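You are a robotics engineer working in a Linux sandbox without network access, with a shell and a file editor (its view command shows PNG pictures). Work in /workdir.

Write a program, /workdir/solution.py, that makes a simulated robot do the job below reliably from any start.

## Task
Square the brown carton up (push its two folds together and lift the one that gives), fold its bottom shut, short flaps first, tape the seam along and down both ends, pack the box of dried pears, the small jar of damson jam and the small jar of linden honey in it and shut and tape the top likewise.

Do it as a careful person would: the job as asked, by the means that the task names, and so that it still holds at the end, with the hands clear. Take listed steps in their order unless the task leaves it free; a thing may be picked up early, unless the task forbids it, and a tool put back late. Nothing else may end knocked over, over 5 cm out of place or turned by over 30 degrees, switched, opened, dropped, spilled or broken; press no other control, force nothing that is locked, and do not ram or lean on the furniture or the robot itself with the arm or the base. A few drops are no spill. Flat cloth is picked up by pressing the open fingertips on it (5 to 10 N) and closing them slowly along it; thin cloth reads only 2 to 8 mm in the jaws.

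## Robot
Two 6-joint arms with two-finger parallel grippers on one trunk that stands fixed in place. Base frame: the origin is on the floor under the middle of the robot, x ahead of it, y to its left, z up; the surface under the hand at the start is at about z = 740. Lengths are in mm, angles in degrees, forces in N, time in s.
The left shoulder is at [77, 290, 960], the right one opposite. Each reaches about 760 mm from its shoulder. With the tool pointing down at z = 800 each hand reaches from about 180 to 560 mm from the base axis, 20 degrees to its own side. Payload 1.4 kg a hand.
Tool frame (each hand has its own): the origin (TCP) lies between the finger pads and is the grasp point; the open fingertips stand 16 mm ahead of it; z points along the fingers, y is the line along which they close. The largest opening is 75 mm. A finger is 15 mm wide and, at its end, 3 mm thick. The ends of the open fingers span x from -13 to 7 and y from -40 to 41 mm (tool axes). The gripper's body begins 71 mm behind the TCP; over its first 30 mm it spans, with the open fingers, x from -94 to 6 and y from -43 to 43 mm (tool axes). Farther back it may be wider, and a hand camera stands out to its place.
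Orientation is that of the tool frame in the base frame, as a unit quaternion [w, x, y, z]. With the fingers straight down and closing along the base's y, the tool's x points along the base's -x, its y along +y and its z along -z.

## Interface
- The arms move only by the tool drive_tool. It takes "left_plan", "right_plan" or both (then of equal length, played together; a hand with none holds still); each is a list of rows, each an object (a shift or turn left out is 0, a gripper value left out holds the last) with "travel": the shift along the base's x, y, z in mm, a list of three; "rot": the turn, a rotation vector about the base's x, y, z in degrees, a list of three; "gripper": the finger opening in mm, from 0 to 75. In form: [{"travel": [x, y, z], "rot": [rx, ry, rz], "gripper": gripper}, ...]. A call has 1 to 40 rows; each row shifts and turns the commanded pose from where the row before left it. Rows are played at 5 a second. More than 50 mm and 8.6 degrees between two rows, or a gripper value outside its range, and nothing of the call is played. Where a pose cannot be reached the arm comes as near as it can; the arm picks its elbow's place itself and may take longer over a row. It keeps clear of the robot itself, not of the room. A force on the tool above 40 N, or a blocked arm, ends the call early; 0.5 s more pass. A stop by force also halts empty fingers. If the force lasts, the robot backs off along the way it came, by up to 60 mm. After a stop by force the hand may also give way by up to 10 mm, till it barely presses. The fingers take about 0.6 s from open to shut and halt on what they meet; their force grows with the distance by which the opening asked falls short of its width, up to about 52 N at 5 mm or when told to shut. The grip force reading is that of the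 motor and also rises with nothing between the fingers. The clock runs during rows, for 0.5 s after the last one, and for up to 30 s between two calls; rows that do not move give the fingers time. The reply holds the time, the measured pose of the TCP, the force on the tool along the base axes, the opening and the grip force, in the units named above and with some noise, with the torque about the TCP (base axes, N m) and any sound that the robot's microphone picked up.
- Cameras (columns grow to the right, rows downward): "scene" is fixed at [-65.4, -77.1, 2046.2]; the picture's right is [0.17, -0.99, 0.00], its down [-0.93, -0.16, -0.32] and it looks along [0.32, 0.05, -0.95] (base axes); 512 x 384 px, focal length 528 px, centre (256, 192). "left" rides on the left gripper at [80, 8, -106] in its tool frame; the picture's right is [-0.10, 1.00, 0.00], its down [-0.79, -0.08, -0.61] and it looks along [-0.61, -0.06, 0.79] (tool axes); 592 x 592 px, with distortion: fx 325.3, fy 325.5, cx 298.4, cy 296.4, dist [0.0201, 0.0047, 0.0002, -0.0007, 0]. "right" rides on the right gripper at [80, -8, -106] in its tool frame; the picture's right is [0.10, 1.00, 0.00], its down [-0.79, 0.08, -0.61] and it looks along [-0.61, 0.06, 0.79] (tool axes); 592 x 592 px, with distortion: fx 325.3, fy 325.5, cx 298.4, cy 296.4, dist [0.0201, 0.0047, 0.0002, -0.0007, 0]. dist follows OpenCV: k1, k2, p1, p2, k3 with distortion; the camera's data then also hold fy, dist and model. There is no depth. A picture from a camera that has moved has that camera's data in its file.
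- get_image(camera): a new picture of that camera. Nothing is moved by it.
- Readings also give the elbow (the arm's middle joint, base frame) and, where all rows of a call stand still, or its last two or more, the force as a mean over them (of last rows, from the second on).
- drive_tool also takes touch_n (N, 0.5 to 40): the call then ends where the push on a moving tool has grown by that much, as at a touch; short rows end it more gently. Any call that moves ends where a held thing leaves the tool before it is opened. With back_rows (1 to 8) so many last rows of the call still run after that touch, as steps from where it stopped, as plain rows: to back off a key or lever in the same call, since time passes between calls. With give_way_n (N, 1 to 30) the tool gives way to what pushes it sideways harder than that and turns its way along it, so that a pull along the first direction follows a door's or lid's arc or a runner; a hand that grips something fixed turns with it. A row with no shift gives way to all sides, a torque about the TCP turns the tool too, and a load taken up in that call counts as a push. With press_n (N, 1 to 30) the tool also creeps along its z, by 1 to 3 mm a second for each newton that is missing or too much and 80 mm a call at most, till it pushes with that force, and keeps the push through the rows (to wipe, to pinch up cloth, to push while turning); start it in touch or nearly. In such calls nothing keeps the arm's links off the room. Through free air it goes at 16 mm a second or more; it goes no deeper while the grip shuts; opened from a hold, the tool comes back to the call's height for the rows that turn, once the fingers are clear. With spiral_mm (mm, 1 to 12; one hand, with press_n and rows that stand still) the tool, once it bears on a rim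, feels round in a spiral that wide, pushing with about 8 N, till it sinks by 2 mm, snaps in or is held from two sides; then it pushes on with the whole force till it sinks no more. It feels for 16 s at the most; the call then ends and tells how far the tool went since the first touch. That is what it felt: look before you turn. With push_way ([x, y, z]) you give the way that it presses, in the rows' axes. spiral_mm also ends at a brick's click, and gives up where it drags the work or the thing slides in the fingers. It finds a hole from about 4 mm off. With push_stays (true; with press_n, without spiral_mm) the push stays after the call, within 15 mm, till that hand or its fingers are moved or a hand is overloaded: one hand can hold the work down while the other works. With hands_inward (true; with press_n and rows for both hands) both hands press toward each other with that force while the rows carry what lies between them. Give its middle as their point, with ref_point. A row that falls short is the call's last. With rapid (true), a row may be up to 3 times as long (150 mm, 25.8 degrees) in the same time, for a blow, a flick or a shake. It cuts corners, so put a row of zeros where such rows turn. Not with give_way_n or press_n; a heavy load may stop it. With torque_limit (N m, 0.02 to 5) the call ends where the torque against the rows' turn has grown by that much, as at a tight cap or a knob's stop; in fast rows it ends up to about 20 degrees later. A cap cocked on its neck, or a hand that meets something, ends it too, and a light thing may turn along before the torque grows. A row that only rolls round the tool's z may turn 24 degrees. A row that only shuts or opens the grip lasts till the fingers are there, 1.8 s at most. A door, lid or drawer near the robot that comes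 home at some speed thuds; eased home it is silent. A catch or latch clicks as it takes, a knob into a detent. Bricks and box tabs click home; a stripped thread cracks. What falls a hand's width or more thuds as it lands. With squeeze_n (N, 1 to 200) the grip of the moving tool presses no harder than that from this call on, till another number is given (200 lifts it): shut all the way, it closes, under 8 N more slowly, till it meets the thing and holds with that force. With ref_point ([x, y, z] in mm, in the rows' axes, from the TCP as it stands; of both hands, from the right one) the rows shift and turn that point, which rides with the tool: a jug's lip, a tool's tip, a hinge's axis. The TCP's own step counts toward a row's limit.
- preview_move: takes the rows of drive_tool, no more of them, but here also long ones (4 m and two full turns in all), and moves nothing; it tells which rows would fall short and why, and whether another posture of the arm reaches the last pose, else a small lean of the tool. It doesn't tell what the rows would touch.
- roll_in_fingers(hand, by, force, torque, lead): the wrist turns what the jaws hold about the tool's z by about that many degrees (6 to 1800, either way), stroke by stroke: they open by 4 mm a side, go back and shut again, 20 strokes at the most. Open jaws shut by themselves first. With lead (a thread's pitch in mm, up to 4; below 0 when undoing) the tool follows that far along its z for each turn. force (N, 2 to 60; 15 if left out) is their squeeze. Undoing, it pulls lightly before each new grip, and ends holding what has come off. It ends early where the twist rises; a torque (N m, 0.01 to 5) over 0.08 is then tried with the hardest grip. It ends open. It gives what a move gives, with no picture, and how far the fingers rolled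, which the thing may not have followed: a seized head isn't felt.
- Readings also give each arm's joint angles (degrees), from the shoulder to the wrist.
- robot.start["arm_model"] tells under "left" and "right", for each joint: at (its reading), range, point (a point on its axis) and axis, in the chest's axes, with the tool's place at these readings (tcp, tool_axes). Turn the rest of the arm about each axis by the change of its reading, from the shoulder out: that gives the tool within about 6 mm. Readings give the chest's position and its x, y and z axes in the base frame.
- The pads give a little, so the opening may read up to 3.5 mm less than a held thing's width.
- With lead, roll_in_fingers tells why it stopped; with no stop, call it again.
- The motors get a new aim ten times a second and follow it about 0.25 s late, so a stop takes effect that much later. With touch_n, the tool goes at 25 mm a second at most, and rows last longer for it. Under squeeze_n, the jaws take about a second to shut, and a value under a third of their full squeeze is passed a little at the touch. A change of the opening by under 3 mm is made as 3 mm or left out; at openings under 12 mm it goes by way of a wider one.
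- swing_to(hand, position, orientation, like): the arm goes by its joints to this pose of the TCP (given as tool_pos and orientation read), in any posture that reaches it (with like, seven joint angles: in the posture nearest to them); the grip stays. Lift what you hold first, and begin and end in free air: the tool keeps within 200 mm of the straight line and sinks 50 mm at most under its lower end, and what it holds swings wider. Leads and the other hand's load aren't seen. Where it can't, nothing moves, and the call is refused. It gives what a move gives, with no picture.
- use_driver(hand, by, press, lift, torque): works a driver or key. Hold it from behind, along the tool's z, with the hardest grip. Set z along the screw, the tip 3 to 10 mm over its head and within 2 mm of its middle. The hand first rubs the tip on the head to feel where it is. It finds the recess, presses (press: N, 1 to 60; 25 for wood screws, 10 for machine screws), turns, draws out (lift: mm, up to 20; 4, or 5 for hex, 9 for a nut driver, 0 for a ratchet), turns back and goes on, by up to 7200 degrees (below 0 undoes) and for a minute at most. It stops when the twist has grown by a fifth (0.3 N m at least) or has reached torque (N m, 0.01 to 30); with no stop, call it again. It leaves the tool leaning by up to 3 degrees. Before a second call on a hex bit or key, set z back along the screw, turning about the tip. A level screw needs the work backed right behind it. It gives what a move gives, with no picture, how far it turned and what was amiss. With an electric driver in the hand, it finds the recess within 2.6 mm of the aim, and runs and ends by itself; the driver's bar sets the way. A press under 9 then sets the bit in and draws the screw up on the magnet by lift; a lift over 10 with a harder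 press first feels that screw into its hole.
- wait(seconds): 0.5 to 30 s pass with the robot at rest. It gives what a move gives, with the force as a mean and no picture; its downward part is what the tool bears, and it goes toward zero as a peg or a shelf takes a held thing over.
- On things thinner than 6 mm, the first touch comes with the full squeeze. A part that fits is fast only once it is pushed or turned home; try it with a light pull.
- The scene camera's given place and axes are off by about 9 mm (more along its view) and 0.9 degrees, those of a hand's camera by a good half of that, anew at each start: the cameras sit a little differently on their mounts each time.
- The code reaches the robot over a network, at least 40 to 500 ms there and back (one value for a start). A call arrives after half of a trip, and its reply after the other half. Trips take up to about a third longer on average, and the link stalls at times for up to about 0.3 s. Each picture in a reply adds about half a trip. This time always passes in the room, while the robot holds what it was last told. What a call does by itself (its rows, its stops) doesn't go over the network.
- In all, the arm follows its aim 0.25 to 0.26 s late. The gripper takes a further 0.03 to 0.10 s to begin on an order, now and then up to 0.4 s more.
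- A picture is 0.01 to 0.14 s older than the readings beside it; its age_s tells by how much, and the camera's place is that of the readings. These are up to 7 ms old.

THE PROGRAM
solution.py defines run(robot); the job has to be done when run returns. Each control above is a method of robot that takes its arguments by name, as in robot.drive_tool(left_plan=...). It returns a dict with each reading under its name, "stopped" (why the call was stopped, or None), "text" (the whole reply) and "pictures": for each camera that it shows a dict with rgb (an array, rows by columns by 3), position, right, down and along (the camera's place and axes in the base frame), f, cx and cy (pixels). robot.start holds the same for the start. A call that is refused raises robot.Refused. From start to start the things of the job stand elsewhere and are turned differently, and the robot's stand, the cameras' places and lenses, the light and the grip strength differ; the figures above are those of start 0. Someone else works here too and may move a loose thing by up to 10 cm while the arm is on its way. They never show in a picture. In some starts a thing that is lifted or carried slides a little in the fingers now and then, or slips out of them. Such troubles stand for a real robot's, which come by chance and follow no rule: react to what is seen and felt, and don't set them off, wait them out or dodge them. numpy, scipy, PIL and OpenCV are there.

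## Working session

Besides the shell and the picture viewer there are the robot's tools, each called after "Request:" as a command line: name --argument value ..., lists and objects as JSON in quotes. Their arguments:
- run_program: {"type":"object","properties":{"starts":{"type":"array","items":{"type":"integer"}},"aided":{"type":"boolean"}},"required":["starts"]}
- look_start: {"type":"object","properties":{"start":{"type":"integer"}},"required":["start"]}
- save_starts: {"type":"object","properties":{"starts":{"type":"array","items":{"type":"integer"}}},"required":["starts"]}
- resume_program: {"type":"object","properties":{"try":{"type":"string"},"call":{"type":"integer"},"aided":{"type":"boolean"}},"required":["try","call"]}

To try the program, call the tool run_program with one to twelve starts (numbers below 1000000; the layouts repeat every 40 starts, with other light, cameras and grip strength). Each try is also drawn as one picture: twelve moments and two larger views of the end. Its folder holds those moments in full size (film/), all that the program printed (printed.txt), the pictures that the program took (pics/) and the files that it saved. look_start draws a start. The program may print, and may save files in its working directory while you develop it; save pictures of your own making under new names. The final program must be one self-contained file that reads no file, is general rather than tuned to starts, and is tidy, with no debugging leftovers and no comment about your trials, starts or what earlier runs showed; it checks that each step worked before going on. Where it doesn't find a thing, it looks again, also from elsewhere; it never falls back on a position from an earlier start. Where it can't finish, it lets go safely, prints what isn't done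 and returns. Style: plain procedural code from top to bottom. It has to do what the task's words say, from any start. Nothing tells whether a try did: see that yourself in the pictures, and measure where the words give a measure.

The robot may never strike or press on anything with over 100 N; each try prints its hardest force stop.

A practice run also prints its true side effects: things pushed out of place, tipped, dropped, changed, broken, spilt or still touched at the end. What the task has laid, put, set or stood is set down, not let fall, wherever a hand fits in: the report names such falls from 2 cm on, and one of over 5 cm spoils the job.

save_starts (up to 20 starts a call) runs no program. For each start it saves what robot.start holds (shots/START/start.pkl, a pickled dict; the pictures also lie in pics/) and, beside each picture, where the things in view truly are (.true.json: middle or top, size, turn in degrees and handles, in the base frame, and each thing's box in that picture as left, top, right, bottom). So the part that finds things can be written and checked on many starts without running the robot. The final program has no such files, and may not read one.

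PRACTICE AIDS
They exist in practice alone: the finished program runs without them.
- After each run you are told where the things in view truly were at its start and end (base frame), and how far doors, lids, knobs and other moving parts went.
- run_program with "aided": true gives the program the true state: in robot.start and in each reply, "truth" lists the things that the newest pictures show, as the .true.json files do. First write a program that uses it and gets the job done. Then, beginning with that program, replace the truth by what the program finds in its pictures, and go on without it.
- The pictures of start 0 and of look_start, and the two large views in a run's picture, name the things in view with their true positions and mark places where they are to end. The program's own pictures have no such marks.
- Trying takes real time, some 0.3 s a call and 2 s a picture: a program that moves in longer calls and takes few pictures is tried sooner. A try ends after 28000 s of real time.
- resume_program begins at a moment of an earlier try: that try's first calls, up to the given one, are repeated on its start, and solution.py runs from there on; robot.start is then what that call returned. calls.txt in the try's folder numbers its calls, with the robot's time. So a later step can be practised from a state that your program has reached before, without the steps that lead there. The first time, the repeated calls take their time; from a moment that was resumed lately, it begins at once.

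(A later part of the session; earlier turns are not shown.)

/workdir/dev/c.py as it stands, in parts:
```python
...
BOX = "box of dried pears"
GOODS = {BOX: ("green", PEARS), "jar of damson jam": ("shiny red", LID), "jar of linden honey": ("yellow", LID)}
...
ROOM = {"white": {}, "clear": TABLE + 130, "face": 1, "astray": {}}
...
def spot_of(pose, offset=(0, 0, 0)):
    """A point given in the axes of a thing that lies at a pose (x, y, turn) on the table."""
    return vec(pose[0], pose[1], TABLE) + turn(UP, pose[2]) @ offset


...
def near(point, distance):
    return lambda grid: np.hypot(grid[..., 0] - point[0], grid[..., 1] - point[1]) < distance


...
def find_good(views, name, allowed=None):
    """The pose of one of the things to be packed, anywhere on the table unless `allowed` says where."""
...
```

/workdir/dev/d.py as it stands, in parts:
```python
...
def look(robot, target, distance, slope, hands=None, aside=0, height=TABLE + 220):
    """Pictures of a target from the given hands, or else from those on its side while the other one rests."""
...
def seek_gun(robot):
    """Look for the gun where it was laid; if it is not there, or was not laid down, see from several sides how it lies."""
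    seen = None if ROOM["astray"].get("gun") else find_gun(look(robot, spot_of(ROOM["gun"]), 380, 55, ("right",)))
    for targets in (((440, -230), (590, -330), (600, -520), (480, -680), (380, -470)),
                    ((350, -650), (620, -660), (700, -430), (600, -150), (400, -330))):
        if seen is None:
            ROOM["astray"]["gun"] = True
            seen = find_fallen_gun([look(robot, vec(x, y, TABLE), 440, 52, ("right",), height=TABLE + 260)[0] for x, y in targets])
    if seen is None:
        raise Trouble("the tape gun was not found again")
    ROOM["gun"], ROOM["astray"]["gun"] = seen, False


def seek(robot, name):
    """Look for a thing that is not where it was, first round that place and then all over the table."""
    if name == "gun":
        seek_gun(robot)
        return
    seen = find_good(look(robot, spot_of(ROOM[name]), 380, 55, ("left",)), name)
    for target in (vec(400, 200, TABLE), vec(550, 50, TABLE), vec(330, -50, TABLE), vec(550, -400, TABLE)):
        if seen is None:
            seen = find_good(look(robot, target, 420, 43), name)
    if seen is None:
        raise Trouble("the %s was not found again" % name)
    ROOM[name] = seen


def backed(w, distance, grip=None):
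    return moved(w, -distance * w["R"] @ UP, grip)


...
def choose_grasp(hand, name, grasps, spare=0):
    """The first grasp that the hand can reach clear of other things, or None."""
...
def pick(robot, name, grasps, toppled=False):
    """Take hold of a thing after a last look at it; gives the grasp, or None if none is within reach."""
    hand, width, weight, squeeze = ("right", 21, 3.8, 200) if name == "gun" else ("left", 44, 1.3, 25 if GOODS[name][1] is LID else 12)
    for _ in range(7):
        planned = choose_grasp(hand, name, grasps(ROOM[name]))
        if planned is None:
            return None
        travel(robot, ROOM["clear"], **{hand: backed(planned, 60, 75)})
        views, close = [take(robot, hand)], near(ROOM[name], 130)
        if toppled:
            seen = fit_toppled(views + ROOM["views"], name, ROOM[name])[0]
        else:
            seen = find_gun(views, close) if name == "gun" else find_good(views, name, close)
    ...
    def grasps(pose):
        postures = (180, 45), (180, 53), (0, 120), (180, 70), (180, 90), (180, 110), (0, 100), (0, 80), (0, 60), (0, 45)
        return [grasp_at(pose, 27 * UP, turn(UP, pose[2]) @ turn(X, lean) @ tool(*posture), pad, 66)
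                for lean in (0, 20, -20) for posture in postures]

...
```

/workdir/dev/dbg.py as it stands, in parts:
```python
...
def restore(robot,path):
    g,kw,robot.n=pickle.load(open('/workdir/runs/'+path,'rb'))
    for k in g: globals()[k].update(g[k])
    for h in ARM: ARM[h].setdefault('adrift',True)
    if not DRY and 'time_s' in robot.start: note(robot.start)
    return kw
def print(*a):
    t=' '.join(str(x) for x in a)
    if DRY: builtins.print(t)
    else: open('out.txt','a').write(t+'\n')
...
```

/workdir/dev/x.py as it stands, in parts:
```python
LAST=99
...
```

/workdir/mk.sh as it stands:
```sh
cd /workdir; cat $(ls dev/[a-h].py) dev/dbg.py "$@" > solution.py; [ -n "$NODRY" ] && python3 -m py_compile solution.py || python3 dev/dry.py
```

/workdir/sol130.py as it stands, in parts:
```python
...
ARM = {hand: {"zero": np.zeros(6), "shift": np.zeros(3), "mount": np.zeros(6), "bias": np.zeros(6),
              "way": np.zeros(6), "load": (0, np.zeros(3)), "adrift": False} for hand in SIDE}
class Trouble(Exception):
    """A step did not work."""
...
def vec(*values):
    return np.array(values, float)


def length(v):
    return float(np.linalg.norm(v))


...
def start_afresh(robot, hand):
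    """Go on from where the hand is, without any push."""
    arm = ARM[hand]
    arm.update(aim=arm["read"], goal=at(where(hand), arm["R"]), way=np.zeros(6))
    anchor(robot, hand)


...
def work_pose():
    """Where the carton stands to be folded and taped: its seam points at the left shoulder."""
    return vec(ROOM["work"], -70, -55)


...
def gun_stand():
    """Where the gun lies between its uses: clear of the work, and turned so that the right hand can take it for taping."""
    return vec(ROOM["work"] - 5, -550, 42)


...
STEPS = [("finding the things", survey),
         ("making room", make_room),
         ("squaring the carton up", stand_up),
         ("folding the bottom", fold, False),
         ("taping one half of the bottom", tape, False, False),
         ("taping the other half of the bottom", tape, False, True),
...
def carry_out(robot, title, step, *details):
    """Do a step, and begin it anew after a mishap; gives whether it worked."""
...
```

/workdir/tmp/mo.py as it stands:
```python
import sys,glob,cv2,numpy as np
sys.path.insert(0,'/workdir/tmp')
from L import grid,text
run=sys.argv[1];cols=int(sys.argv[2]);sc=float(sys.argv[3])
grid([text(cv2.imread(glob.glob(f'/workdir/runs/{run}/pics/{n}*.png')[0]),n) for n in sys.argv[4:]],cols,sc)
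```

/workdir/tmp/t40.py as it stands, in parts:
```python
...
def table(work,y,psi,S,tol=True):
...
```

```bash
cd /workdir; python3 - <<'E'
d=open('dev/d.py').read()
old=d[d.index('def seek(robot, name):'):d.index('def backed(')]
new='''def seek(robot, name):
    """Look for a thing that is not where it was, first round that place from several sides and then all over the table."""
    if name == "gun":
        seek_gun(robot)
        return
    sights = [(ROOM[name], 380, slope, ("left",), aside) for slope, aside in ((55, 0), (82, 0), (50, -45))]
    sights += [((x, y, 0), 420, 43, None, 0) for x, y in ((400, 200), (550, 50), (330, -50), (550, -400))]
    for target, *how in sights:
        seen = find_good(look(robot, spot_of(target), *how), name, near(target, 260))
        if seen is not None:
            ROOM[name] = seen
            return
    raise Trouble("the %s was not found again" % name)


'''
d=d.replace(old,new)
d=d.replace('''    for _ in range(7):
        planned = choose_grasp(hand, name, grasps(ROOM[name]))''','''    confirmed = False
    for _ in range(7):
        planned = choose_grasp(hand, name, grasps(ROOM[name]))''')
d=d.replace('''        if seen is None:
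            seek(robot, name)
            continue
        ROOM[name] = seen
        w = min(''','''        if seen is None and not confirmed:
            last = ROOM[name]
            seek(robot, name)
            confirmed = length((ROOM[name] - last)[:2]) < 10
            continue
        seen = ROOM[name] = ROOM[name] if seen is None else seen
        confirmed = False
        w = min(''')
open('dev/d.py','w').write(d)
E
ls runs/130_start329/pics | grep png | tr '\n' ' ' | sed 's/.png//g;s/_left/l/g;s/_right/r/g'
```

```text
000l 000r 000_scene 007l 008r 011l 012r 016l 017r 021l 022r 025l 026r 030l 031r 035l 036r 039l 041r 063l 079l 083l 1001r 1004r 1007r 1010r 1013r 1016r 1019r 101l 1022r 1025r 1028r 1031r 1034r 1039r 1042r 1046r 1049r 1052r 1055r 1058r 106l 124l 127r 136r 143l 144r 158l 159r 175l 176r 179l 180r 194l 195r 208l 209r 220l 221r 270l 271r 276r 289r 293l 294r 298r 306r 310r 314l 316l 332r 346l 347r 350l 351r 361l 362r 367r 373r 376r 381l 383l 385l 401r 414l 415r 419l 420r 429l 430r 435r 446r 459r 462r 465r 468r 471r 475l 476r 481r 487r 490r 494l 496l 509r 523l 524r 527l 528r 537l 538r 550l 551r 563l 564r 568r 573r 576r 581l 583l 585l 587l 605r 608r 611r 614r 617r 620r 625r 643r 648r 666r 669r 672r 675r 678r 681r 693r 698l 699r 703r 710r 713r 725r 728r 731r 734r 737r 741r 744r 747r 750r 753r 756r 759r 762r 765r 768r 771r 774r 777r 780r 784r 787r 790r 793r 796r 799r 802r 805r 808r 811r 814r 817r 820r 823r 826r 830r 833r 836r 839r 842r 845r 850r 853r 856r 859r 862r 865r 868r 872r 875r 879r 882r 885r 888r 891r 906r 909r 912r 915r 918r 921r 924r 928r 932r 935r 938r 941r 944r 947r 949r 952r 955r 958r 961r 964r 967r 971r 974r 977r 980r 983r 986r 990r 995r 998r 
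```

```bash
cd /workdir; python3 tmp/mo.py 130_start329 5 0.6 310 314 316 332 346 347 350 351 376 381 383 385 401 414 415 419 420 523 524 527
```

```text
(no output)
```

View /workdir/tmp/m.png

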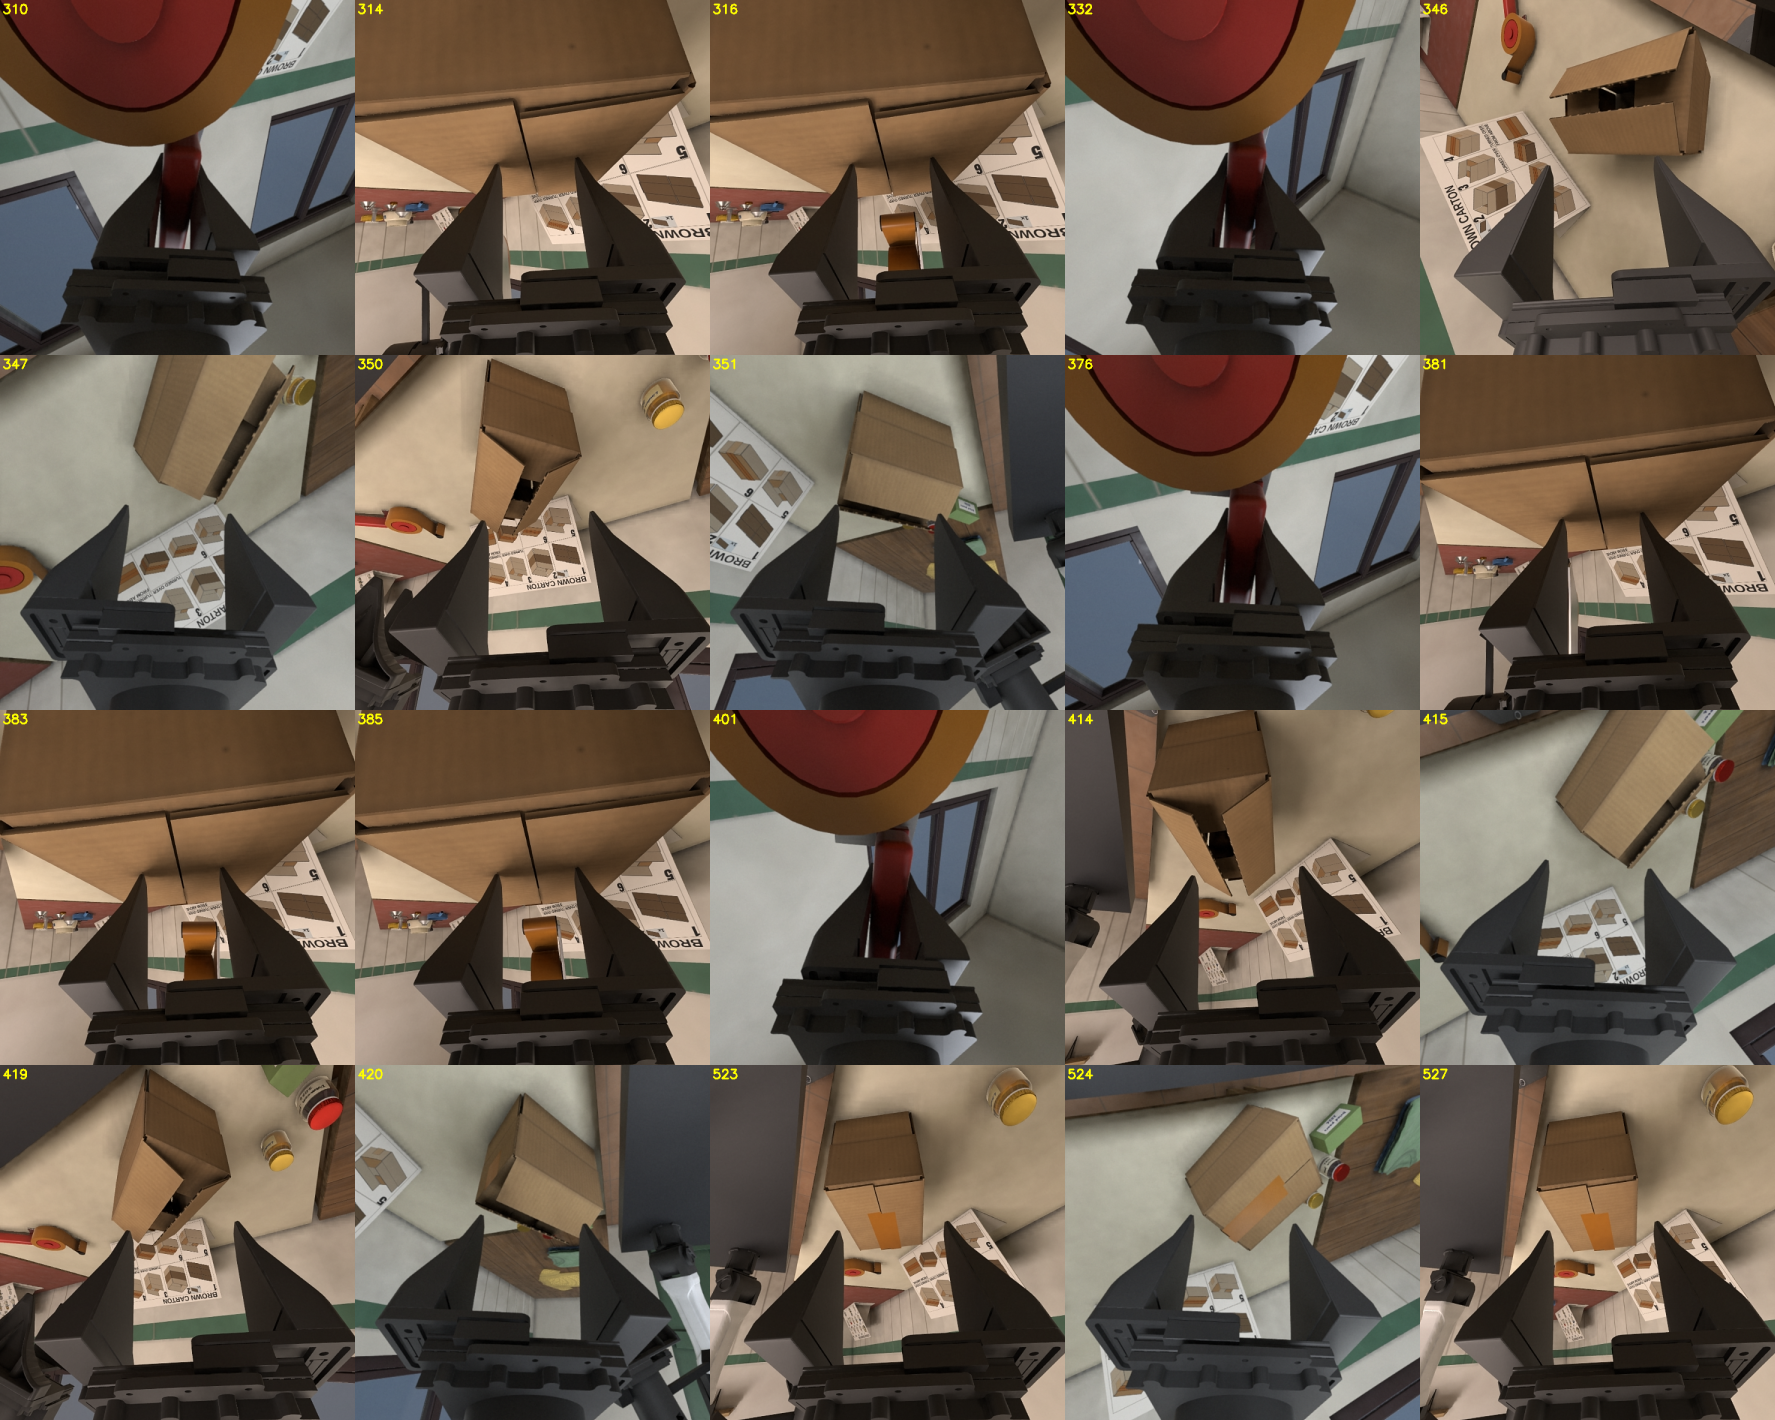

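```bash
cd /workdir; grep -n "swing_to" runs/130_start326/calls.txt | awk '{printf "%s ",$1":"$2}' | cut -c1-600; echo; sed -n 255,330p runs/130_start326/calls.txt | awk '{printf "%s:%s:%s ", $1,$2,substr($4,1,5)}'; cat dev/e.py
```

```text
1:1:0.8 2:2:1.6 288:288:545.5 289:289:546.3 292:292:550.2 297:297:558.8 487:487:892.3 492:492:899.1 648:648:1166.0 653:653:1172.8 811:811:1438.9 816:816:1445.7 

255:482.7:drive 256:484.1:drive 257:488.1:drive 258:489.4:wait 259:489.4:get_i 260:493.2:drive 261:494.5:wait 262:494.6:get_i 263:494.7:get_i 264:500.8:drive 265:502.0:drive 266:502.1:get_i 267:504.1:drive 268:505.3:drive 269:506.9:drive 270:508.8:drive 271:508.9:get_i 272:510.4:drive 273:516.4:drive 274:516.5:get_i 275:519.8:drive 276:524.2:drive 277:525.4:drive 278:529.4:drive 279:529.5:get_i 280:532.1:drive 281:532.2:get_i 282:535.0:drive 283:536.2:drive 284:537.4:drive 285:539.2:drive 286:541.4:drive 287:544.7:drive 288:545.5:swing 289:546.3:swing 290:548.3:wait 291:549.4:wait 292:550.2:swing 293:551.8:drive 294:553.9:drive 295:557.0:drive 296:558.0:wait 297:558.8:swing 298:562.6:drive 299:564.0:drive 300:565.2:wait 301:565.3:get_i 302:567.5:drive 303:568.8:wait 304:568.9:get_i 305:570.7:drive 306:572.0:wait 307:572.0:get_i 308:573.9:drive 309:575.1:wait 310:575.2:get_i 311:577.9:drive 312:579.1:wait 313:579.2:get_i 314:590.9:drive 315:598.9:drive 316:602.1:drive 317:603.4:wait 318:603.4:get_i 319:605.7:drive 320:607.0:wait 321:607.0:get_i 322:609.0:drive 323:610.2:wait 324:610.3:get_i 325:612.1:drive 326:613.4:wait 327:613.4:get_i 328:616.1:drive 329:617.3:wait 330:617.4:get_i 

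# ---------------------------------------------------------------- standing the carton up and folding its flaps

HINGE = {False: 171.0, True: 105.0}                  # height of the upper long flaps' folds: bottom up, upright
OPEN, CREASED, FOLDED, SHUT = (0, 0, 0, 0), (0, 25, 0, 25), (50, 88, 50, 88), (90, 90, 90, 90)
ALONG = {1: -52, -1: 30}                             # where along the seam the hands hold the left and right long flap shut


def work_pose():
    """Where the carton stands to be folded and taped: its seam points at the left shoulder."""
    return vec(ROOM["work"], -70, -55)


def stand_up(robot):
    """Pinch the upper bottom flap of the lying tube, lift it onto its far edge and ease it down on its top flaps."""
    pose, goal = square_up(robot), work_pose()
    start, end = spot_of(pose, 121 * Y), spot_of(goal, -73 * Y)

    def arc(tilt, way, dip, lift=0, depth=13, opening=None):
        A = turn(UP, 90 + np.interp(way, (0.3, 1), (pose[2], goal[2])))
        tip = (1 - way) * start + way * end + A @ turn(Y, tilt) @ vec(depth - 241, 0, 145.5) + lift * UP
        return at(tip, A @ turn(Y, dip) @ frame(X, -Y), opening)

    def way_up():
        return first_fit("right", ([arc(0, 0, dip, 8, -14, 60), arc(0, 0, dip), arc(15, 0.03, dip), arc(30, 0.15, max(dip, 40))]
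                                   for dip in (35, 42, 49)), 3)

    travel(robot, right=way_up()[0], left=resting("left"))
    # The slanting jaws stay the farther apart the more of the flap they hold.
    for enough in (5.8, 5, 0.9):
        go(robot, right=way_up()[1], speed=50, exact=True)
        if grip(robot, "right", 0, 30) > enough:
            break
        grip(robot, "right", 60)
        start = start - 6 * turn(UP, pose[2]) @ Y
    else:
        raise Trouble("the upper flap was not taken hold of")
    go(robot, right=way_up()[2:] + [arc(45, 0.35, 49), arc(56, 0.6, 55, 7), arc(56, 1, 56, 7)], speed=60, spin=20)
    if ARM["right"]["gap"] < 0.9:
        raise Trouble("the upper flap slipped out of the fingers")
    go(robot, right=arc(56, 1, 56, -3), speed=20)
    grip(robot, "right", 13)
    go(robot, right=[arc(tilt, 1, dip, 0, 20) for tilt, dip in ((56, 56), (68, 62), (79, 67), (90, 70))], speed=45)
    grip(robot, "right", 40)
    go(robot, right=backed(ARM["right"]["goal"], 50), speed=60)
    dbg('stood')
    look_standing(robot, False, OPEN, goal)


def look_standing(robot, upright, flaps, guess=None):
    """The pose of the standing carton; the views are kept for further checks."""
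    guess = ROOM["carton"] if guess is None else guess
    for aside in (-20, 0, 20):
        ROOM["views"] = look(robot, spot_of(guess, 0.8 * HINGE[upright] * UP), 420, 56, None, aside, TABLE + HINGE[upright] + 100)
        seen = find_standing(ROOM["views"], guess, flaps, upright)
        if seen is not None:
            ROOM["carton"] = seen
            return seen
    raise Trouble("the carton was not found again")


def shift_carton(robot, upright, flaps, goal, slack=0):
    """Slide the open carton by its right long flap until it stands at a goal; gives its pose."""
    pose, top = look_standing(robot, upright, flaps), HINGE[upright] + 70
    for attempt in range(5):
        error = vec(*(goal - pose)[:2], wrap(goal[2] - pose[2], 180))
        if length(error[:2]) < 13 + slack + 3 * attempt and abs(error[2]) < 4 + slack + attempt:
            return goal - error
        path = first_fit("right", ([at(spot_of(p, (20, -72, top - 24)), tool(p[2] + swing, dip)) for p in np.linspace(goal - error, goal, 6)]
                                   for swing in (180, 0) for dip in around(90, 50, 114)), 12)
        travel(robot, TABLE + top + 30, right=moved(path[0], 40 * UP, 50), left=resting("left"))
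        go(robot, right=path[0], speed=60, exact=True)
        grip(robot, "right", 0)
        go(robot, right=dragging(path, upright) + path[-1:], speed=60, spin=20)
        dbg('shifted')
        grip(robot, "right", 40)
        go(robot, right=moved(path[-1], 40 * UP), speed=80)
        pose = look_standing(robot, upright, flaps, goal)
    raise Trouble("the carton could not be slid into place")


def shove_round(robot, course, left_tip):
    """Turn the carton with a finger on either of two opposite walls; it can follow the course only across these walls."""
    face = np.trunc(left_tip / (100, 70, 999))
    outs = [turn(UP, p[2]) @ face for p in course]
    for i, out in enumerate(outs[1:]):
        course[i + 1, :2] = course[i, :2] + 0.3 * out[:2] * ((course[-1] - course[i]) @ out)

    def options(hand):
        s = SIDE[hand]
        spots = [spot_of(p, vec(s, s, 1) * (left_tip + 12 * face)) for p in course]
        for lean, aside in itertools.product(around(0, -16, 40), (40, 25, 10, 0, -12)):
            path = [at(spot, turn(np.cross(outward(hand, spot), UP), lean) @ tool(0.75 * wrap(bearing(out) - 90) + s * aside, 90),
                       0, -2.5 * s * out, -22 * UP) for spot, out in zip(spots, outs)]
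            before, after = moved(path[0], 20 * s * outs[0]), moved(path[-1], 15 * s * outs[-1])
            yield [moved(before, 55 * UP, 0), before] + path + [moved(path[-1]), after, moved(after, 55 * UP)]

    follow_paths(robot, {hand: first_fit(hand, options(hand)) for hand in ARM}, TABLE + left_tip[2] + 40)


def turn_carton(robot, upright, goal):
    """Turn and slide the shut carton until it stands at a goal: by its top while it is empty, else by its walls."""
    pose, top = look_standing(robot, upright, SHUT), HINGE[upright] + BOARD
    for attempt in range(11):
        away, angle = length((goal - pose)[:2]), goal[2] - pose[2]
        if away < 15 + 2 * attempt and abs(angle) < 4 + attempt:
            return pose
        way, by_walls = np.copysign(1, angle), upright and away < 40 and abs(angle) > 4 + attempt
        holds = ((-66 * way, 74), (104, 42 * way)) if by_walls else ((-80, 53), (80, 53))
        tips = [vec(s * along, s * aside, top) for along, aside in holds for s in (1, -1)]
        # The arms keep clear of each other while the left fingertip stays within 62 degrees of the carton's left.
        room, tip = max(((wrap(62 - way * (bearing(tip) + pose[2] - 90) + 53) - 53, tip) for tip in tips), key=lambda option: option[0])
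        step = 0 if upright and not by_walls else way * min(abs(angle), room, 70)
        course = np.linspace(pose, (*goal[:2], pose[2] + step), 7)
        if by_walls:
            shove_round(robot, course, tip)
        else:
            steer(robot, course, tip if step else (90 * turn(UP, -pose[2]) @ Y).clip((-80, -53, top), (80, 53, top)), press=5 + 4 * upright)
        pose = look_standing(robot, upright, SHUT, course[-1])
    raise Trouble("the carton could not be turned")


def crease_short(robot, pose, hinge, end):
    """Bend a short flap in a pinch, as a push on a new fold would shove or flatten the carton."""
    def pinch(angle, reach=44, opening=None, force=0):
        F = turn(UP, pose[2]) @ turn(Y, -end * angle)
        return at(spot_of(pose, (100 * end, -6, hinge - 4)) + F @ vec(2 * end, 0, reach), F @ tool(90, 64), opening, -force * UP)

    travel(robot, TABLE + hinge + 105, right=pinch(0, 95, 45), left=resting("left"))
    go(robot, right=pinch(0), speed=60, exact=True)
    if grip(robot, "right", 0) < 0.9:
        raise Trouble("a short flap was not taken hold of")
    dbg('pinched',ARM['right']['gap'])
    go(robot, right=[pinch(angle, force=3) for angle in (8, 22, 38, 54)], spin=16)
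    pause(robot, 4)
    go(robot, right=[pinch(42), pinch(30)], spin=16)
    grip(robot, "right", 25)
    go(robot, right=pinch(25, 100), speed=70)


def on_short(pose, hinge, end, angle, reach=55, force=0, opening=0):
    """A fingertip on the outside of the near (-1) or far (1) short flap."""
    F = turn(UP, pose[2]) @ turn(Y, -end * angle)
    more = np.clip(angle / 70, 0, 1)
    R = tool(pose[2] + 112 + 26 * more, 33 + 7 * more, 65 + 37 * more) if end > 0 else tool(pose[2], 38 + 12 * max(more, hinge == HINGE[True]))
    return at(spot_of(pose, (100 * end, -8 - 8 * end, hinge - 4)) + F @ vec(7 * end, 0, reach), R, opening, -end * force * F @ X)


def on_long(pose, hinge, side, along, angle, force=0, reach=None):
    """A fingertip on the outside of the left (1) or right (-1) long flap."""
    F = turn(UP, pose[2]) @ turn(X, side * angle)
    R = tool(pose[2] - 28, 54 if hinge == HINGE[True] else 38, -20) if side > 0 else tool(pose[2] + 90, 82 - max(angle, 0) / 5, 90)
    tip = vec(0, 8 * side, reach or np.interp(angle, (50, 90), (56, 50)))
    return at(spot_of(pose, (along, 70 * side, hinge)) + F @ tip, R, 0, -side * force * F @ Y)


def astride(pose, hinge, angle, opening, up, inside, force=0, along=-68):
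    """The left fingers either side of the left long flap, the inner one on the near short flap."""
    F = turn(UP, pose[2]) @ turn(X, angle)
    return at(spot_of(pose, (along, 70, hinge)) + F @ vec(0, -inside, up), F @ tool(0, 24), opening, -force * UP, (0, -opening / 2, 16))


def against(holder, w):
    """A step in which one hand pushes while the other holds the carton against it."""
    held = ARM[holder]["goal"]
    return {hand: moved(held, push=held["push"] * UP - 0.8 * w["push"] * (X + Y)) if hand == holder else w for hand in ARM}


def push_long(robot, pose, hinge, side, along, angle, end):
    """Push a long flap on from an angle, never far ahead of where it has got to, and the harder the more it lags."""
    hand, holder = tuple(ARM)[::side]
    force = 2
    for _ in range(16):
        aim = min(angle + 14, end + 8)
        both(robot, against(holder, on_long(pose, hinge, side, along, aim, force)), speed=40)
        _, out, up = turn(UP, -pose[2]) @ (where(hand) - spot_of(pose, (0, 70 * side, hinge)))
        reached = bearing((up, -side * out)) + 8
        if reached > end:
            dbg('pushed',round(force,1))
            return
        angle, force = max(angle, reached), np.clip(force + 0.2 * (aim - reached), 0, 12)
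    raise Trouble("a long flap did not fold")


def fold_shorts(robot, pose, hinge, left):
    """Fold both short flaps in, and bend the left long flap on from its angle over their edges in a pinch, to keep them down."""
    def shorts(*how):
        return {"left": on_short(pose, hinge, -1, *how, opening=72 - 3 * lean), "right": on_short(pose, hinge, 1, *how)}

    lean = np.clip(left - 10, 0, 12)
    travel(robot, TABLE + hinge + 100, **shorts(-20, 58))
    both(robot, *[shorts(angle, 55, force) for angle, force in ((-3, 0), (20, 0), (45, 3), (80, 4), (110, 4))], speed=40)
    dbg('shorts')
    pause(robot, 3)
    # A short flap that stands above the long flaps' folds would jam them.
    both(robot, shorts(104 if hinge == HINGE[True] else 97, 48, 3), speed=40)
    go(robot, left=[shorts(60)["left"], shorts(25, 85)["left"], astride(pose, hinge, lean, 50, 90, 14)], speed=80)
    go(robot, left=astride(pose, hinge, lean, 50, 50, 14), speed=60, exact=True)
    bend = [astride(pose, hinge, *step) for step in ((10, 50, 25, 13), (12, 50, -2, 14, 3), (25, 30, 2, 10, 3), (35, 10, 4, 4, 3),
                                                     (42, 0, 7, 0, 3), (48, 0, 8, 0, 4))]
    try:
        go(robot, left=bend, speed=30, spin=12)
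    except Trouble:
        # Jaws that wedge on the fold halt the wrist near the end; that bend is enough.
        if ARM["left"]["gap"] > 9:
            raise
        go(robot, left=bend[-2], speed=30, spin=12)
    dbg('rolled')
    if ARM["left"]["gap"] < 0.9:
        raise Trouble("the left long flap was not taken hold of")
    pause(robot, 3)


def shut_right(robot, pose, hinge, pinched):
    """Let go of the far short flap and push the right long flap shut, at first across from the left hand if that pinches."""
    go(robot, right=[on_short(pose, hinge, 1, 70, 48), on_short(pose, hinge, 1, 10, 70)], speed=60)
    travel(robot, TABLE + hinge + 100, right=on_long(pose, hinge, -1, -35 if pinched else ALONG[-1], -20))
    dbg('beside')
    if pinched:
        go(robot, left=astride(pose, hinge, 40, 0, 8, 0, 5), spin=12)
        push_long(robot, pose, hinge, -1, -35, -8, 58)
        go(robot, right=[on_long(pose, hinge, -1, *step) for step in ((-35, 50), (-35, 12), (ALONG[-1], 12))], speed=50)
    push_long(robot, pose, hinge, -1, ALONG[-1], 30 if pinched else -8, 82)
    both(robot, against("left", on_long(pose, hinge, -1, ALONG[-1], 94, 10)), speed=40)
    dbg('right shut')


def fold_flaps(robot, pose, upright, right, left):
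    """Press all four flaps shut for a while, going on from the angles that the right and the left long flap have."""
    hinge = HINGE[upright]
    if right > 40 or left > 34:
        path = [on_long(pose, hinge, -1, ALONG[-1], angle, force) if right > 40 else on_short(pose, hinge, 1, angle, 48, force / 3)
                for angle, force in ((20, 0), (50, 0), (75, 4), (95, 10))]
        travel(robot, TABLE + hinge + 100, right=path[0], left=resting("left"))
        go(robot, right=path, speed=40)
    else:
        fold_shorts(robot, pose, hinge, left)
        # A taped bottom mostly holds the carton askew, and then only the left flap gets past the short ones; else it is the right.
        right_first = ROOM["right first", upright] = not ROOM.get(("right first", upright), upright) or not upright
        if right_first:
            shut_right(robot, pose, hinge, True)
        go(robot, left=astride(pose, hinge, 29, 0, 11, 0), spin=15)
        grip(robot, "left", 24)
        go(robot, left=[astride(pose, hinge, 26, 24, up, 10) for up in (14, 100)], speed=60)
        right, left = 90 * right_first, 22
    outside = [on_long(pose, hinge, 1, ALONG[1], left - 22, 0, reach) for reach in (92, 56)]
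    travel(robot, TABLE + hinge + 88, False, left=outside[0])
    go(robot, left=outside[1], speed=60)
    dbg('out')
    push_long(robot, pose, hinge, 1, ALONG[1], left - 2, 82)
    both(robot, against("right", on_long(pose, hinge, 1, ALONG[1], 92, 9 if right > 40 else 15)), speed=40)
    dbg('left shut')
    if right <= 40:
        shut_right(robot, pose, hinge, False)
    pause(robot, 6)
    go(robot, **{hand: [on_long(pose, hinge, s, ALONG[s], angle) for angle in (85, 55, 20)] for hand, s in SIDE.items()}, speed=45)


def fold(robot, upright):
    """Fold the flaps that are on top, the short ones first, so that they stay more than half shut."""
    for end in (1, -1):
        if ("creased", upright, end) not in ROOM:
            crease_short(robot, shift_carton(robot, upright, OPEN, work_pose(), 25), HINGE[upright], end)
            ROOM["creased", upright, end] = True
    if ("begun", upright) not in ROOM:
        pose = shift_carton(robot, upright, CREASED, work_pose())
        ROOM["begun", upright] = True
        fold_flaps(robot, pose, upright, 0, 0)
    for _ in range(3):
        pose = look_standing(robot, upright, FOLDED)
        angles = flap_angles(ROOM["views"], pose, HINGE[upright])
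        dbg('flaps',angles)
        if min(angles) > 40:
            return
        fold_flaps(robot, shift_carton(robot, upright, CREASED, work_pose()) if angles[0] < 20 else pose, upright, *angles)
    raise Trouble("the long flaps do not stay folded")
```

```bash
cd /workdir; cat > dev/x4.py <<'E'
_main=main
def main(robot):
    import glob
    t=robot.start['time_s']
    if t==0:
        global LAST;LAST=5;return _main(robot)
    s=326 if t<700 else 333
    restore(robot,sorted(glob.glob('/workdir/runs/*start%d/mark_c0.pkl'%s))[-1][14:])
    for h in ARM: start_afresh(robot,h)
    ROOM.update({n:None for n in GOODS});ROOM.update({'gun':gun_stand(),'carton':work_pose()})
    if s==326:
        ROOM['astray']['gun']=True
        print(carry_out(robot,'tape',tape,False,False))
    else:
        ROOM.update({'jar of damson jam':vec(324,403,0),'jar of linden honey':vec(334,293,0),('carried',BOX):1,'carton':vec(ROOM["work"], 20, -126)})
        print(carry_out(robot,*STEPS[8]),carry_out(robot,*STEPS[9]))
E
NODRY=1 ./mk.sh dev/x.py dev/x4.py
```

```text
(no output)
```

Request:
resume_program --try "130_start326" --call 299 --aided true

```text
start 326: the program ran to its end; ended at 1183 s after 336 calls; force stops 0; side effects: none; picture: runs/132_start326/film.png
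truly, at the start (base frame, mm): box of dried pears middle [335.0, -14.0, 770.0], turned -51.0 degrees; brown carton inside top [504.0, -82.0, 813.0], turned -107.0 degrees; small jar of damson jam middle [499.0, 252.0, 776.0], turned 87.0 degrees; small jar of linden honey middle [302.0, 138.0, 776.0], turned 73.0 degrees; brown carton back bottom flap middle [423.0, -204.0, 751.0], turned to 0.0 degrees (shut 90.0, open 0.0); brown carton front bottom flap middle [464.0, -70.0, 742.0], turned to 0.0 degrees (shut 90.0, open 0.0); brown carton right bottom flap middle [418.0, -234.0, 744.0], turned to -0.0 degrees (shut 90.0, open 0.0); brown carton left bottom flap middle [477.0, -43.0, 748.0], turned to 0.0 degrees (shut 90.0, open 0.0); brown carton back wall middle [506.0, -229.0, 751.0], turned to 178.0 degrees (shut 90.0, open 0.0); brown carton left wall middle [556.0, -67.0, 748.0], turned to 2.0 degrees (shut 90.0, open 0.0); brown carton back top flap middle [588.0, -254.0, 751.0], turned to 0.0 degrees (shut 90.0, open 0.0); brown carton front top flap middle [629.0, -121.0, 742.0], turned to 0.0 degrees (shut 90.0, open 0.0); brown carton left top flap middle [634.0, -91.0, 748.0], turned to 0.0 degrees (shut 90.0, open 0.0)
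truly, at the end (base frame, mm): brown carton middle [357.0, -116.0, 861.0], turned -53.0 degrees; box of dried pears middle [327.0, 297.0, 770.0], turned 18.0 degrees; brown carton inside top [414.0, -72.0, 906.0], turned -53.0 degrees; small jar of linden honey middle [290.0, 400.0, 776.0], turned 131.0 degrees; brown carton front bottom flap middle [385.0, -94.0, 912.0], turned to 90.3 degrees (shut 90.0, open 0.0); brown carton left bottom flap middle [374.0, -22.0, 908.0], turned to 90.0 degrees (shut 90.0, open 0.0); brown carton left wall middle [354.0, 7.0, 861.0], turned to 88.1 degrees (shut 90.0, open 0.0); brown carton right bottom flap middle [456.0, -126.0, 908.0], turned to 90.0 degrees (shut 90.0, open 0.0); brown carton back bottom flap middle [445.0, -54.0, 912.0], turned to 90.1 degrees (shut 90.0, open 0.0); brown carton back wall middle [474.0, -32.0, 861.0], turned to 91.9 degrees (shut 90.0, open 0.0); brown carton right wall middle [477.0, -155.0, 861.0], turned to 88.1 degrees (shut 90.0, open 0.0); brown carton left top flap middle [354.0, 7.0, 779.0], turned to 1.1 degrees (shut 90.0, open 0.0); brown carton front top flap middle [357.0, -116.0, 775.0], turned to 0.0 degrees (shut 90.0, open 0.0)
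truly, parts that move: brown carton back bottom flap turns from 90 (shut) to 0 (open) degrees: 0 at the start, -6.7 to 90.3 on the way, 90.1 at the end; brown carton front bottom flap turns from 90 (shut) to 0 (open) degrees: 0 at the start, -1.5 to 90.3 on the way, 90.3 at the end; brown carton right bottom flap turns from 90 (shut) to 0 (open) degrees: -0 at the start, -0 to 106.4 on the way, 90 at the end; brown carton left bottom flap turns from 90 (shut) to 0 (open) degrees: 0 at the start, -1.2 to 113.4 on the way, 90 at the end; brown carton back wall turns from 90 (shut) to 0 (open) degrees: 178 at the start, 45 to 178 on the way, 91.9 at the end; brown carton left wall turns from 90 (shut) to 0 (open) degrees: 2 at the start, 2 to 135 on the way, 88.1 at the end; brown carton back top flap turns from 90 (shut) to 0 (open) degrees: 0 at the start, -1.1 to 1.9 on the way, 1.6 at the end; brown carton front top flap turns from 90 (shut) to 0 (open) degrees: 0 at the start, -0.2 to 2.9 on the way, 0 at the end
```

```bash
cd /workdir; cut -c1-230 runs/132_start326/out.txt
```

```text
62 fallen [6325, 9079, 3026, 2222, 2892] ('0.90', 14995, array([ 658.8, -535.8,  162. ]), array([ 0.1, -0. , -1. ])) [[669.0, -537.0, 767.0], 159.0, 176]
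81 fallen [296, 15150, 3026, 1809, 716] ('0.88', 26507, array([ 502.8, -514.3,  153.5]), array([ 0.1, -0. , -1. ])) [[507.0, -515.0, 769.0], 152.0, 180]
86 fallen [8225, 8671] ('0.90', 21428, array([ 504.5, -516.3,  155.3]), array([ 0.1, -0. , -1. ])) [[507.0, -515.0, 769.0], 152.0, 180]
99 fallen [8960, 8915] ('0.89', 22885, array([ 502.1, -526.6,  148.9]), array([ 0.1, -0. , -1. ])) [[506.0, -523.0, 767.0], 148.0, 176]
104 fallen [8183, 8169] ('0.90', 20690, array([ 503.5, -528.5,  148.6]), array([ 0.1, -0. , -1. ])) [[505.0, -526.0, 768.0], 148.0, 174]
113 pick gun [ 504. -528.  149.] err [ 7.5 -5.5]
125 fallen [4662, 4662] ('0.90', 9046, array([ 400.8, -470.2,  260.4]), array([ 0.1, -0. , -1. ])) [[403.0, -471.0, 767.0], -100.0, 176]
128 fallen [947, 3934] ('0.79', 11933, array([ 404.5, -474.6,  -99.6]), array([ 0.1, -0. , -1. ])) [[407.0, -471.0, 768.0], -100.0, 174]
131 pick gun [ 404. -475. -100.] err [-2.5 -4.6]
133 tipped L e0,1,0 F1,0,0 g75 R e5,2,-3 F0,1,-4 g22 Kb52 fb52 lb88 rb88 lw88
135 tipped L e0,1,0 F1,0,0 g75 R e-3,-5,-9 F1,1,-4 g22 Kb52 fb52 lb88 rb88 lw88
137 tipped L e0,1,0 F-1,0,0 g75 R e6,-5,18 F-2,-1,7 g22 Kb52 lb88 lw88
155 fallen [38129, 12444, 14958, 4365, 8635] ('0.93', 86024, array([ 404.7, -487.5,   41.8]), array([0., 0., 1.])) [[409.0, -489.0, 769.0], 41.0, 0]
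162 pick gun [ 407. -487.   42.] err [-2.2  2.9]
178 standing [414 -73 -52  87] 0.96 err [ 0.7 -2.1  0.5] 
185 pick gun [ 406. -555.   42.] err [-5.8  0.2]
186 gun [195.2  32.2  -2.6] [199.7  -4.8] L e0,1,-1 F-3,0,-1 g75 R e-1,-1,-2 F0,-1,4 g22 C[355, -113, 861] y-53 t90 Kb52 fb52 lb88 rb88 lw88
Trouble in tape: the tape gun slipped from the fingers.
189 tape line 1919 raise_gun line 1823 check_gun line 1904 L e0,1,-1 F-3,1,-1 g75 R e-6,6,-5 F2,-1,-5 g21 C[355, -113, 861] y-53 t90 Kb52 fb52 lb88 rb88 lw88
216 fallen [33270, 12110, 13842, 7389, 6463] ('0.93', 73149, array([ 413.3, -563.6,   41. ]), array([0., 0., 1.])) [[417.0, -565.0, 769.0], 41.0, 0]
220 standing [414 -73 -52  87] 0.96 err [ 0.8 -2.   0.8] 
234 pick gun [ 411. -565.   41.] err [-5.7  0.4]
235 gun [194.9  32.2  -2.6] [199.8  -2.2] L e-3,0,-2 F0,0,-1 g75 R e0,-1,0 F-2,2,2 g22 C[355, -113, 861] y-53 t90 Kb52 fb52 lb88 rb88 lw88
238 gun [193.   33.6  -2.6] [190.5   6.2] L e-2,-1,-1 F-3,0,-1 g75 R e-6,4,-3 F2,-2,-6 g22 C[355, -113, 861] y-53 t90 Kb52 fb52 lb88 rb88 lw88
242 held L e0,-1,1 F0,0,17 g54 R e-1,1,4 F0,0,-6 g22 C[354, -114, 861] y-53 t90 Kb89 fb90 lb90 rb90 lw88
245 aim [-0.  2.  2.] L e0,-1,1 F0,1,18 g54 R e-5,2,1 F-4,0,-6 g22 C[354, -114, 861] y-53 t90 Kb89 fb90 lb90 rb90 lw88
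   ! 250 heard: rip
250 end 1 read [116.   1. -46.] true [114.   6. -44.] L e-1,-3,1 F-2,5,19 g54 R e1,1,0 F6,-5,-5 g22 C[354, -114, 861] y-53 t90 Kb89 fb90 lb90 rb90 lw88
   ! 251 heard: rip
   ! 252 heard: rip
252 top 2 read [97.  1. 16.] true [95.  5. 15.] L e-1,-2,-1 F0,2,18 g55 R e4,-3,0 F2,-2,2 g22 C[353, -114, 861] y-53 t90 Kb90 fb90 lb90 rb90 lw88
   ! 253 heard: rip, rip
   ! 255 heard: rip
255 seam read [-28.   0.  18.] true [-31.   4.  16.] L e-3,1,-1 F-2,2,13 g55 R e-3,5,2 F3,0,1 g22 C[353, -114, 861] y-53 t90 Kb90 fb90 lb90 rb90 lw88
   ! 256 heard: snap
258 gun [194.1  32.4  -0.7] [192.5   2.4] L e2,-1,-1 F-1,0,-2 g55 R e4,-4,1 F0,1,-2 g22 C[354, -115, 861] y-53 t90 Kb90 fb90 lb90 rb90 lw88
   ! 260 stopped in row 22 (right hand): the held thing left the tool; the commanded pose is now the measured one
Trouble in tape: a move was stopped (stopped in row 22 (right hand): the held thing left the tool; the commanded pose is now the measured one).
262 tape line 1921 lower_gun line 1896 go line 312 play line 272 L e0,0,0 F0,0,0 g55 R e-1,-1,0 F-1,0,0 g0 C[354, -115, 861] y-53 t90 Kb90 fb90 lb90 rb90 lw88
285 fallen [22270, 7670, 8469, 4944, 5612] ('0.90', 44249, array([ 583.5, -514.8,  101.4]), array([0., 0., 1.])) [[591.0, -515.0, 769.0], 101.0, 0]
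305 fallen [35057, 11730, 10159, 1957, 6540] ('0.92', 74826, array([ 484.1, -485.7,  117.2]), array([0., 0., 1.])) [[487.0, -485.0, 769.0], 117.0, 0]
318 pick gun [ 482. -486.  117.] err [-2.8  0. ]
334 standing [413 -75 -52  87] 0.96 err [ 0.7 -1.5  0.8] 
343 pick gun [ 409. -556.   41.] err [-5.8  0.1]
344 gun [194.3  33.3  -2.6] [199.5  -1.7] L e-3,1,-1 F-3,1,-1 g75 R e0,0,1 F-2,1,5 g22 C[354, -115, 861] y-53 t90 Kb90 fb90 lb90 lw88
347 gun [194.1  32.9  -2.6] [190.9   8.1] L e-2,0,-1 F-3,0,-1 g75 R e-6,3,-5 F2,-2,-7 g22 C[354, -115, 861] y-53 t90 Kb90 fb90 lb90 lw88
351 held L e-10,8,0 F-2,2,20 g55 R e-3,2,2 F0,0,-6 g22 C[355, -114, 861] y-53 t90 Kb90 fb90 lb90 lw88
354 aim [0. 5. 5.] L e-9,9,0 F-3,2,21 g55 R e-5,2,-2 F-5,-1,-6 g22 C[355, -114, 861] y-53 t90 Kb90 fb90 lb90 lw88
357 end 0 read [116.   0. -47.] true [116.   6. -54.] L e-10,9,-1 F-4,4,22 g55 R e2,-1,-1 F6,-6,-4 g22 C[355, -114, 861] y-53 t90 Kb90 fb90 lb90 lw88
   ! 358 heard: rip
   ! 359 heard: snap
359 end 1 read [116. -10. -50.] true [115.  -4. -57.] L e-11,9,-1 F-7,8,22 g55 R e-2,-1,-4 F6,-5,-4 g22 C[355, -114, 861] y-53 t90 Kb90 fb90 lb90 lw88
   ! 360 heard: rip
   ! 361 heard: rip
361 top 2 read [98.  7. 22.] true [97. 11. 15.] L e-10,9,-1 F-3,3,21 g55 R e10,0,6 F1,0,4 g22 C[355, -114, 861] y-53 t90 Kb90 fb90 lb90 lw88
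   ! 362 heard: rip
   ! 364 heard: rip
364 seam read [-24.   6.  26.] true [-26.   7.  15.] L e-4,3,-1 F-1,2,14 g55 R e3,5,10 F3,-1,4 g22 C[355, -114, 861] y-53 t90 Kb90 fb90 lb90 lw88
   ! 365 heard: snap
367 gun [200.3  32.5   2.3] [197.6   6.2] L e2,-2,2 F0,-1,-2 g55 R e3,-1,-2 F0,1,-2 g22 C[357, -116, 861] y-53 t90 Kb90 fb90 lb90 lw88
381 standing [415 -76 -53  88] 0.98 err [-0.4 -1.9  0.4] 
381 taped [0 0 0 1 1 1 1 1] L e-1,3,-3 F1,-1,0 g75 R e1,2,2 F3,0,2 g75 C[357, -116, 861] y-53 t90 Kb90 fb90 lb90 rb90 lw88
True
END call 381 t=1182 cpu=57
```

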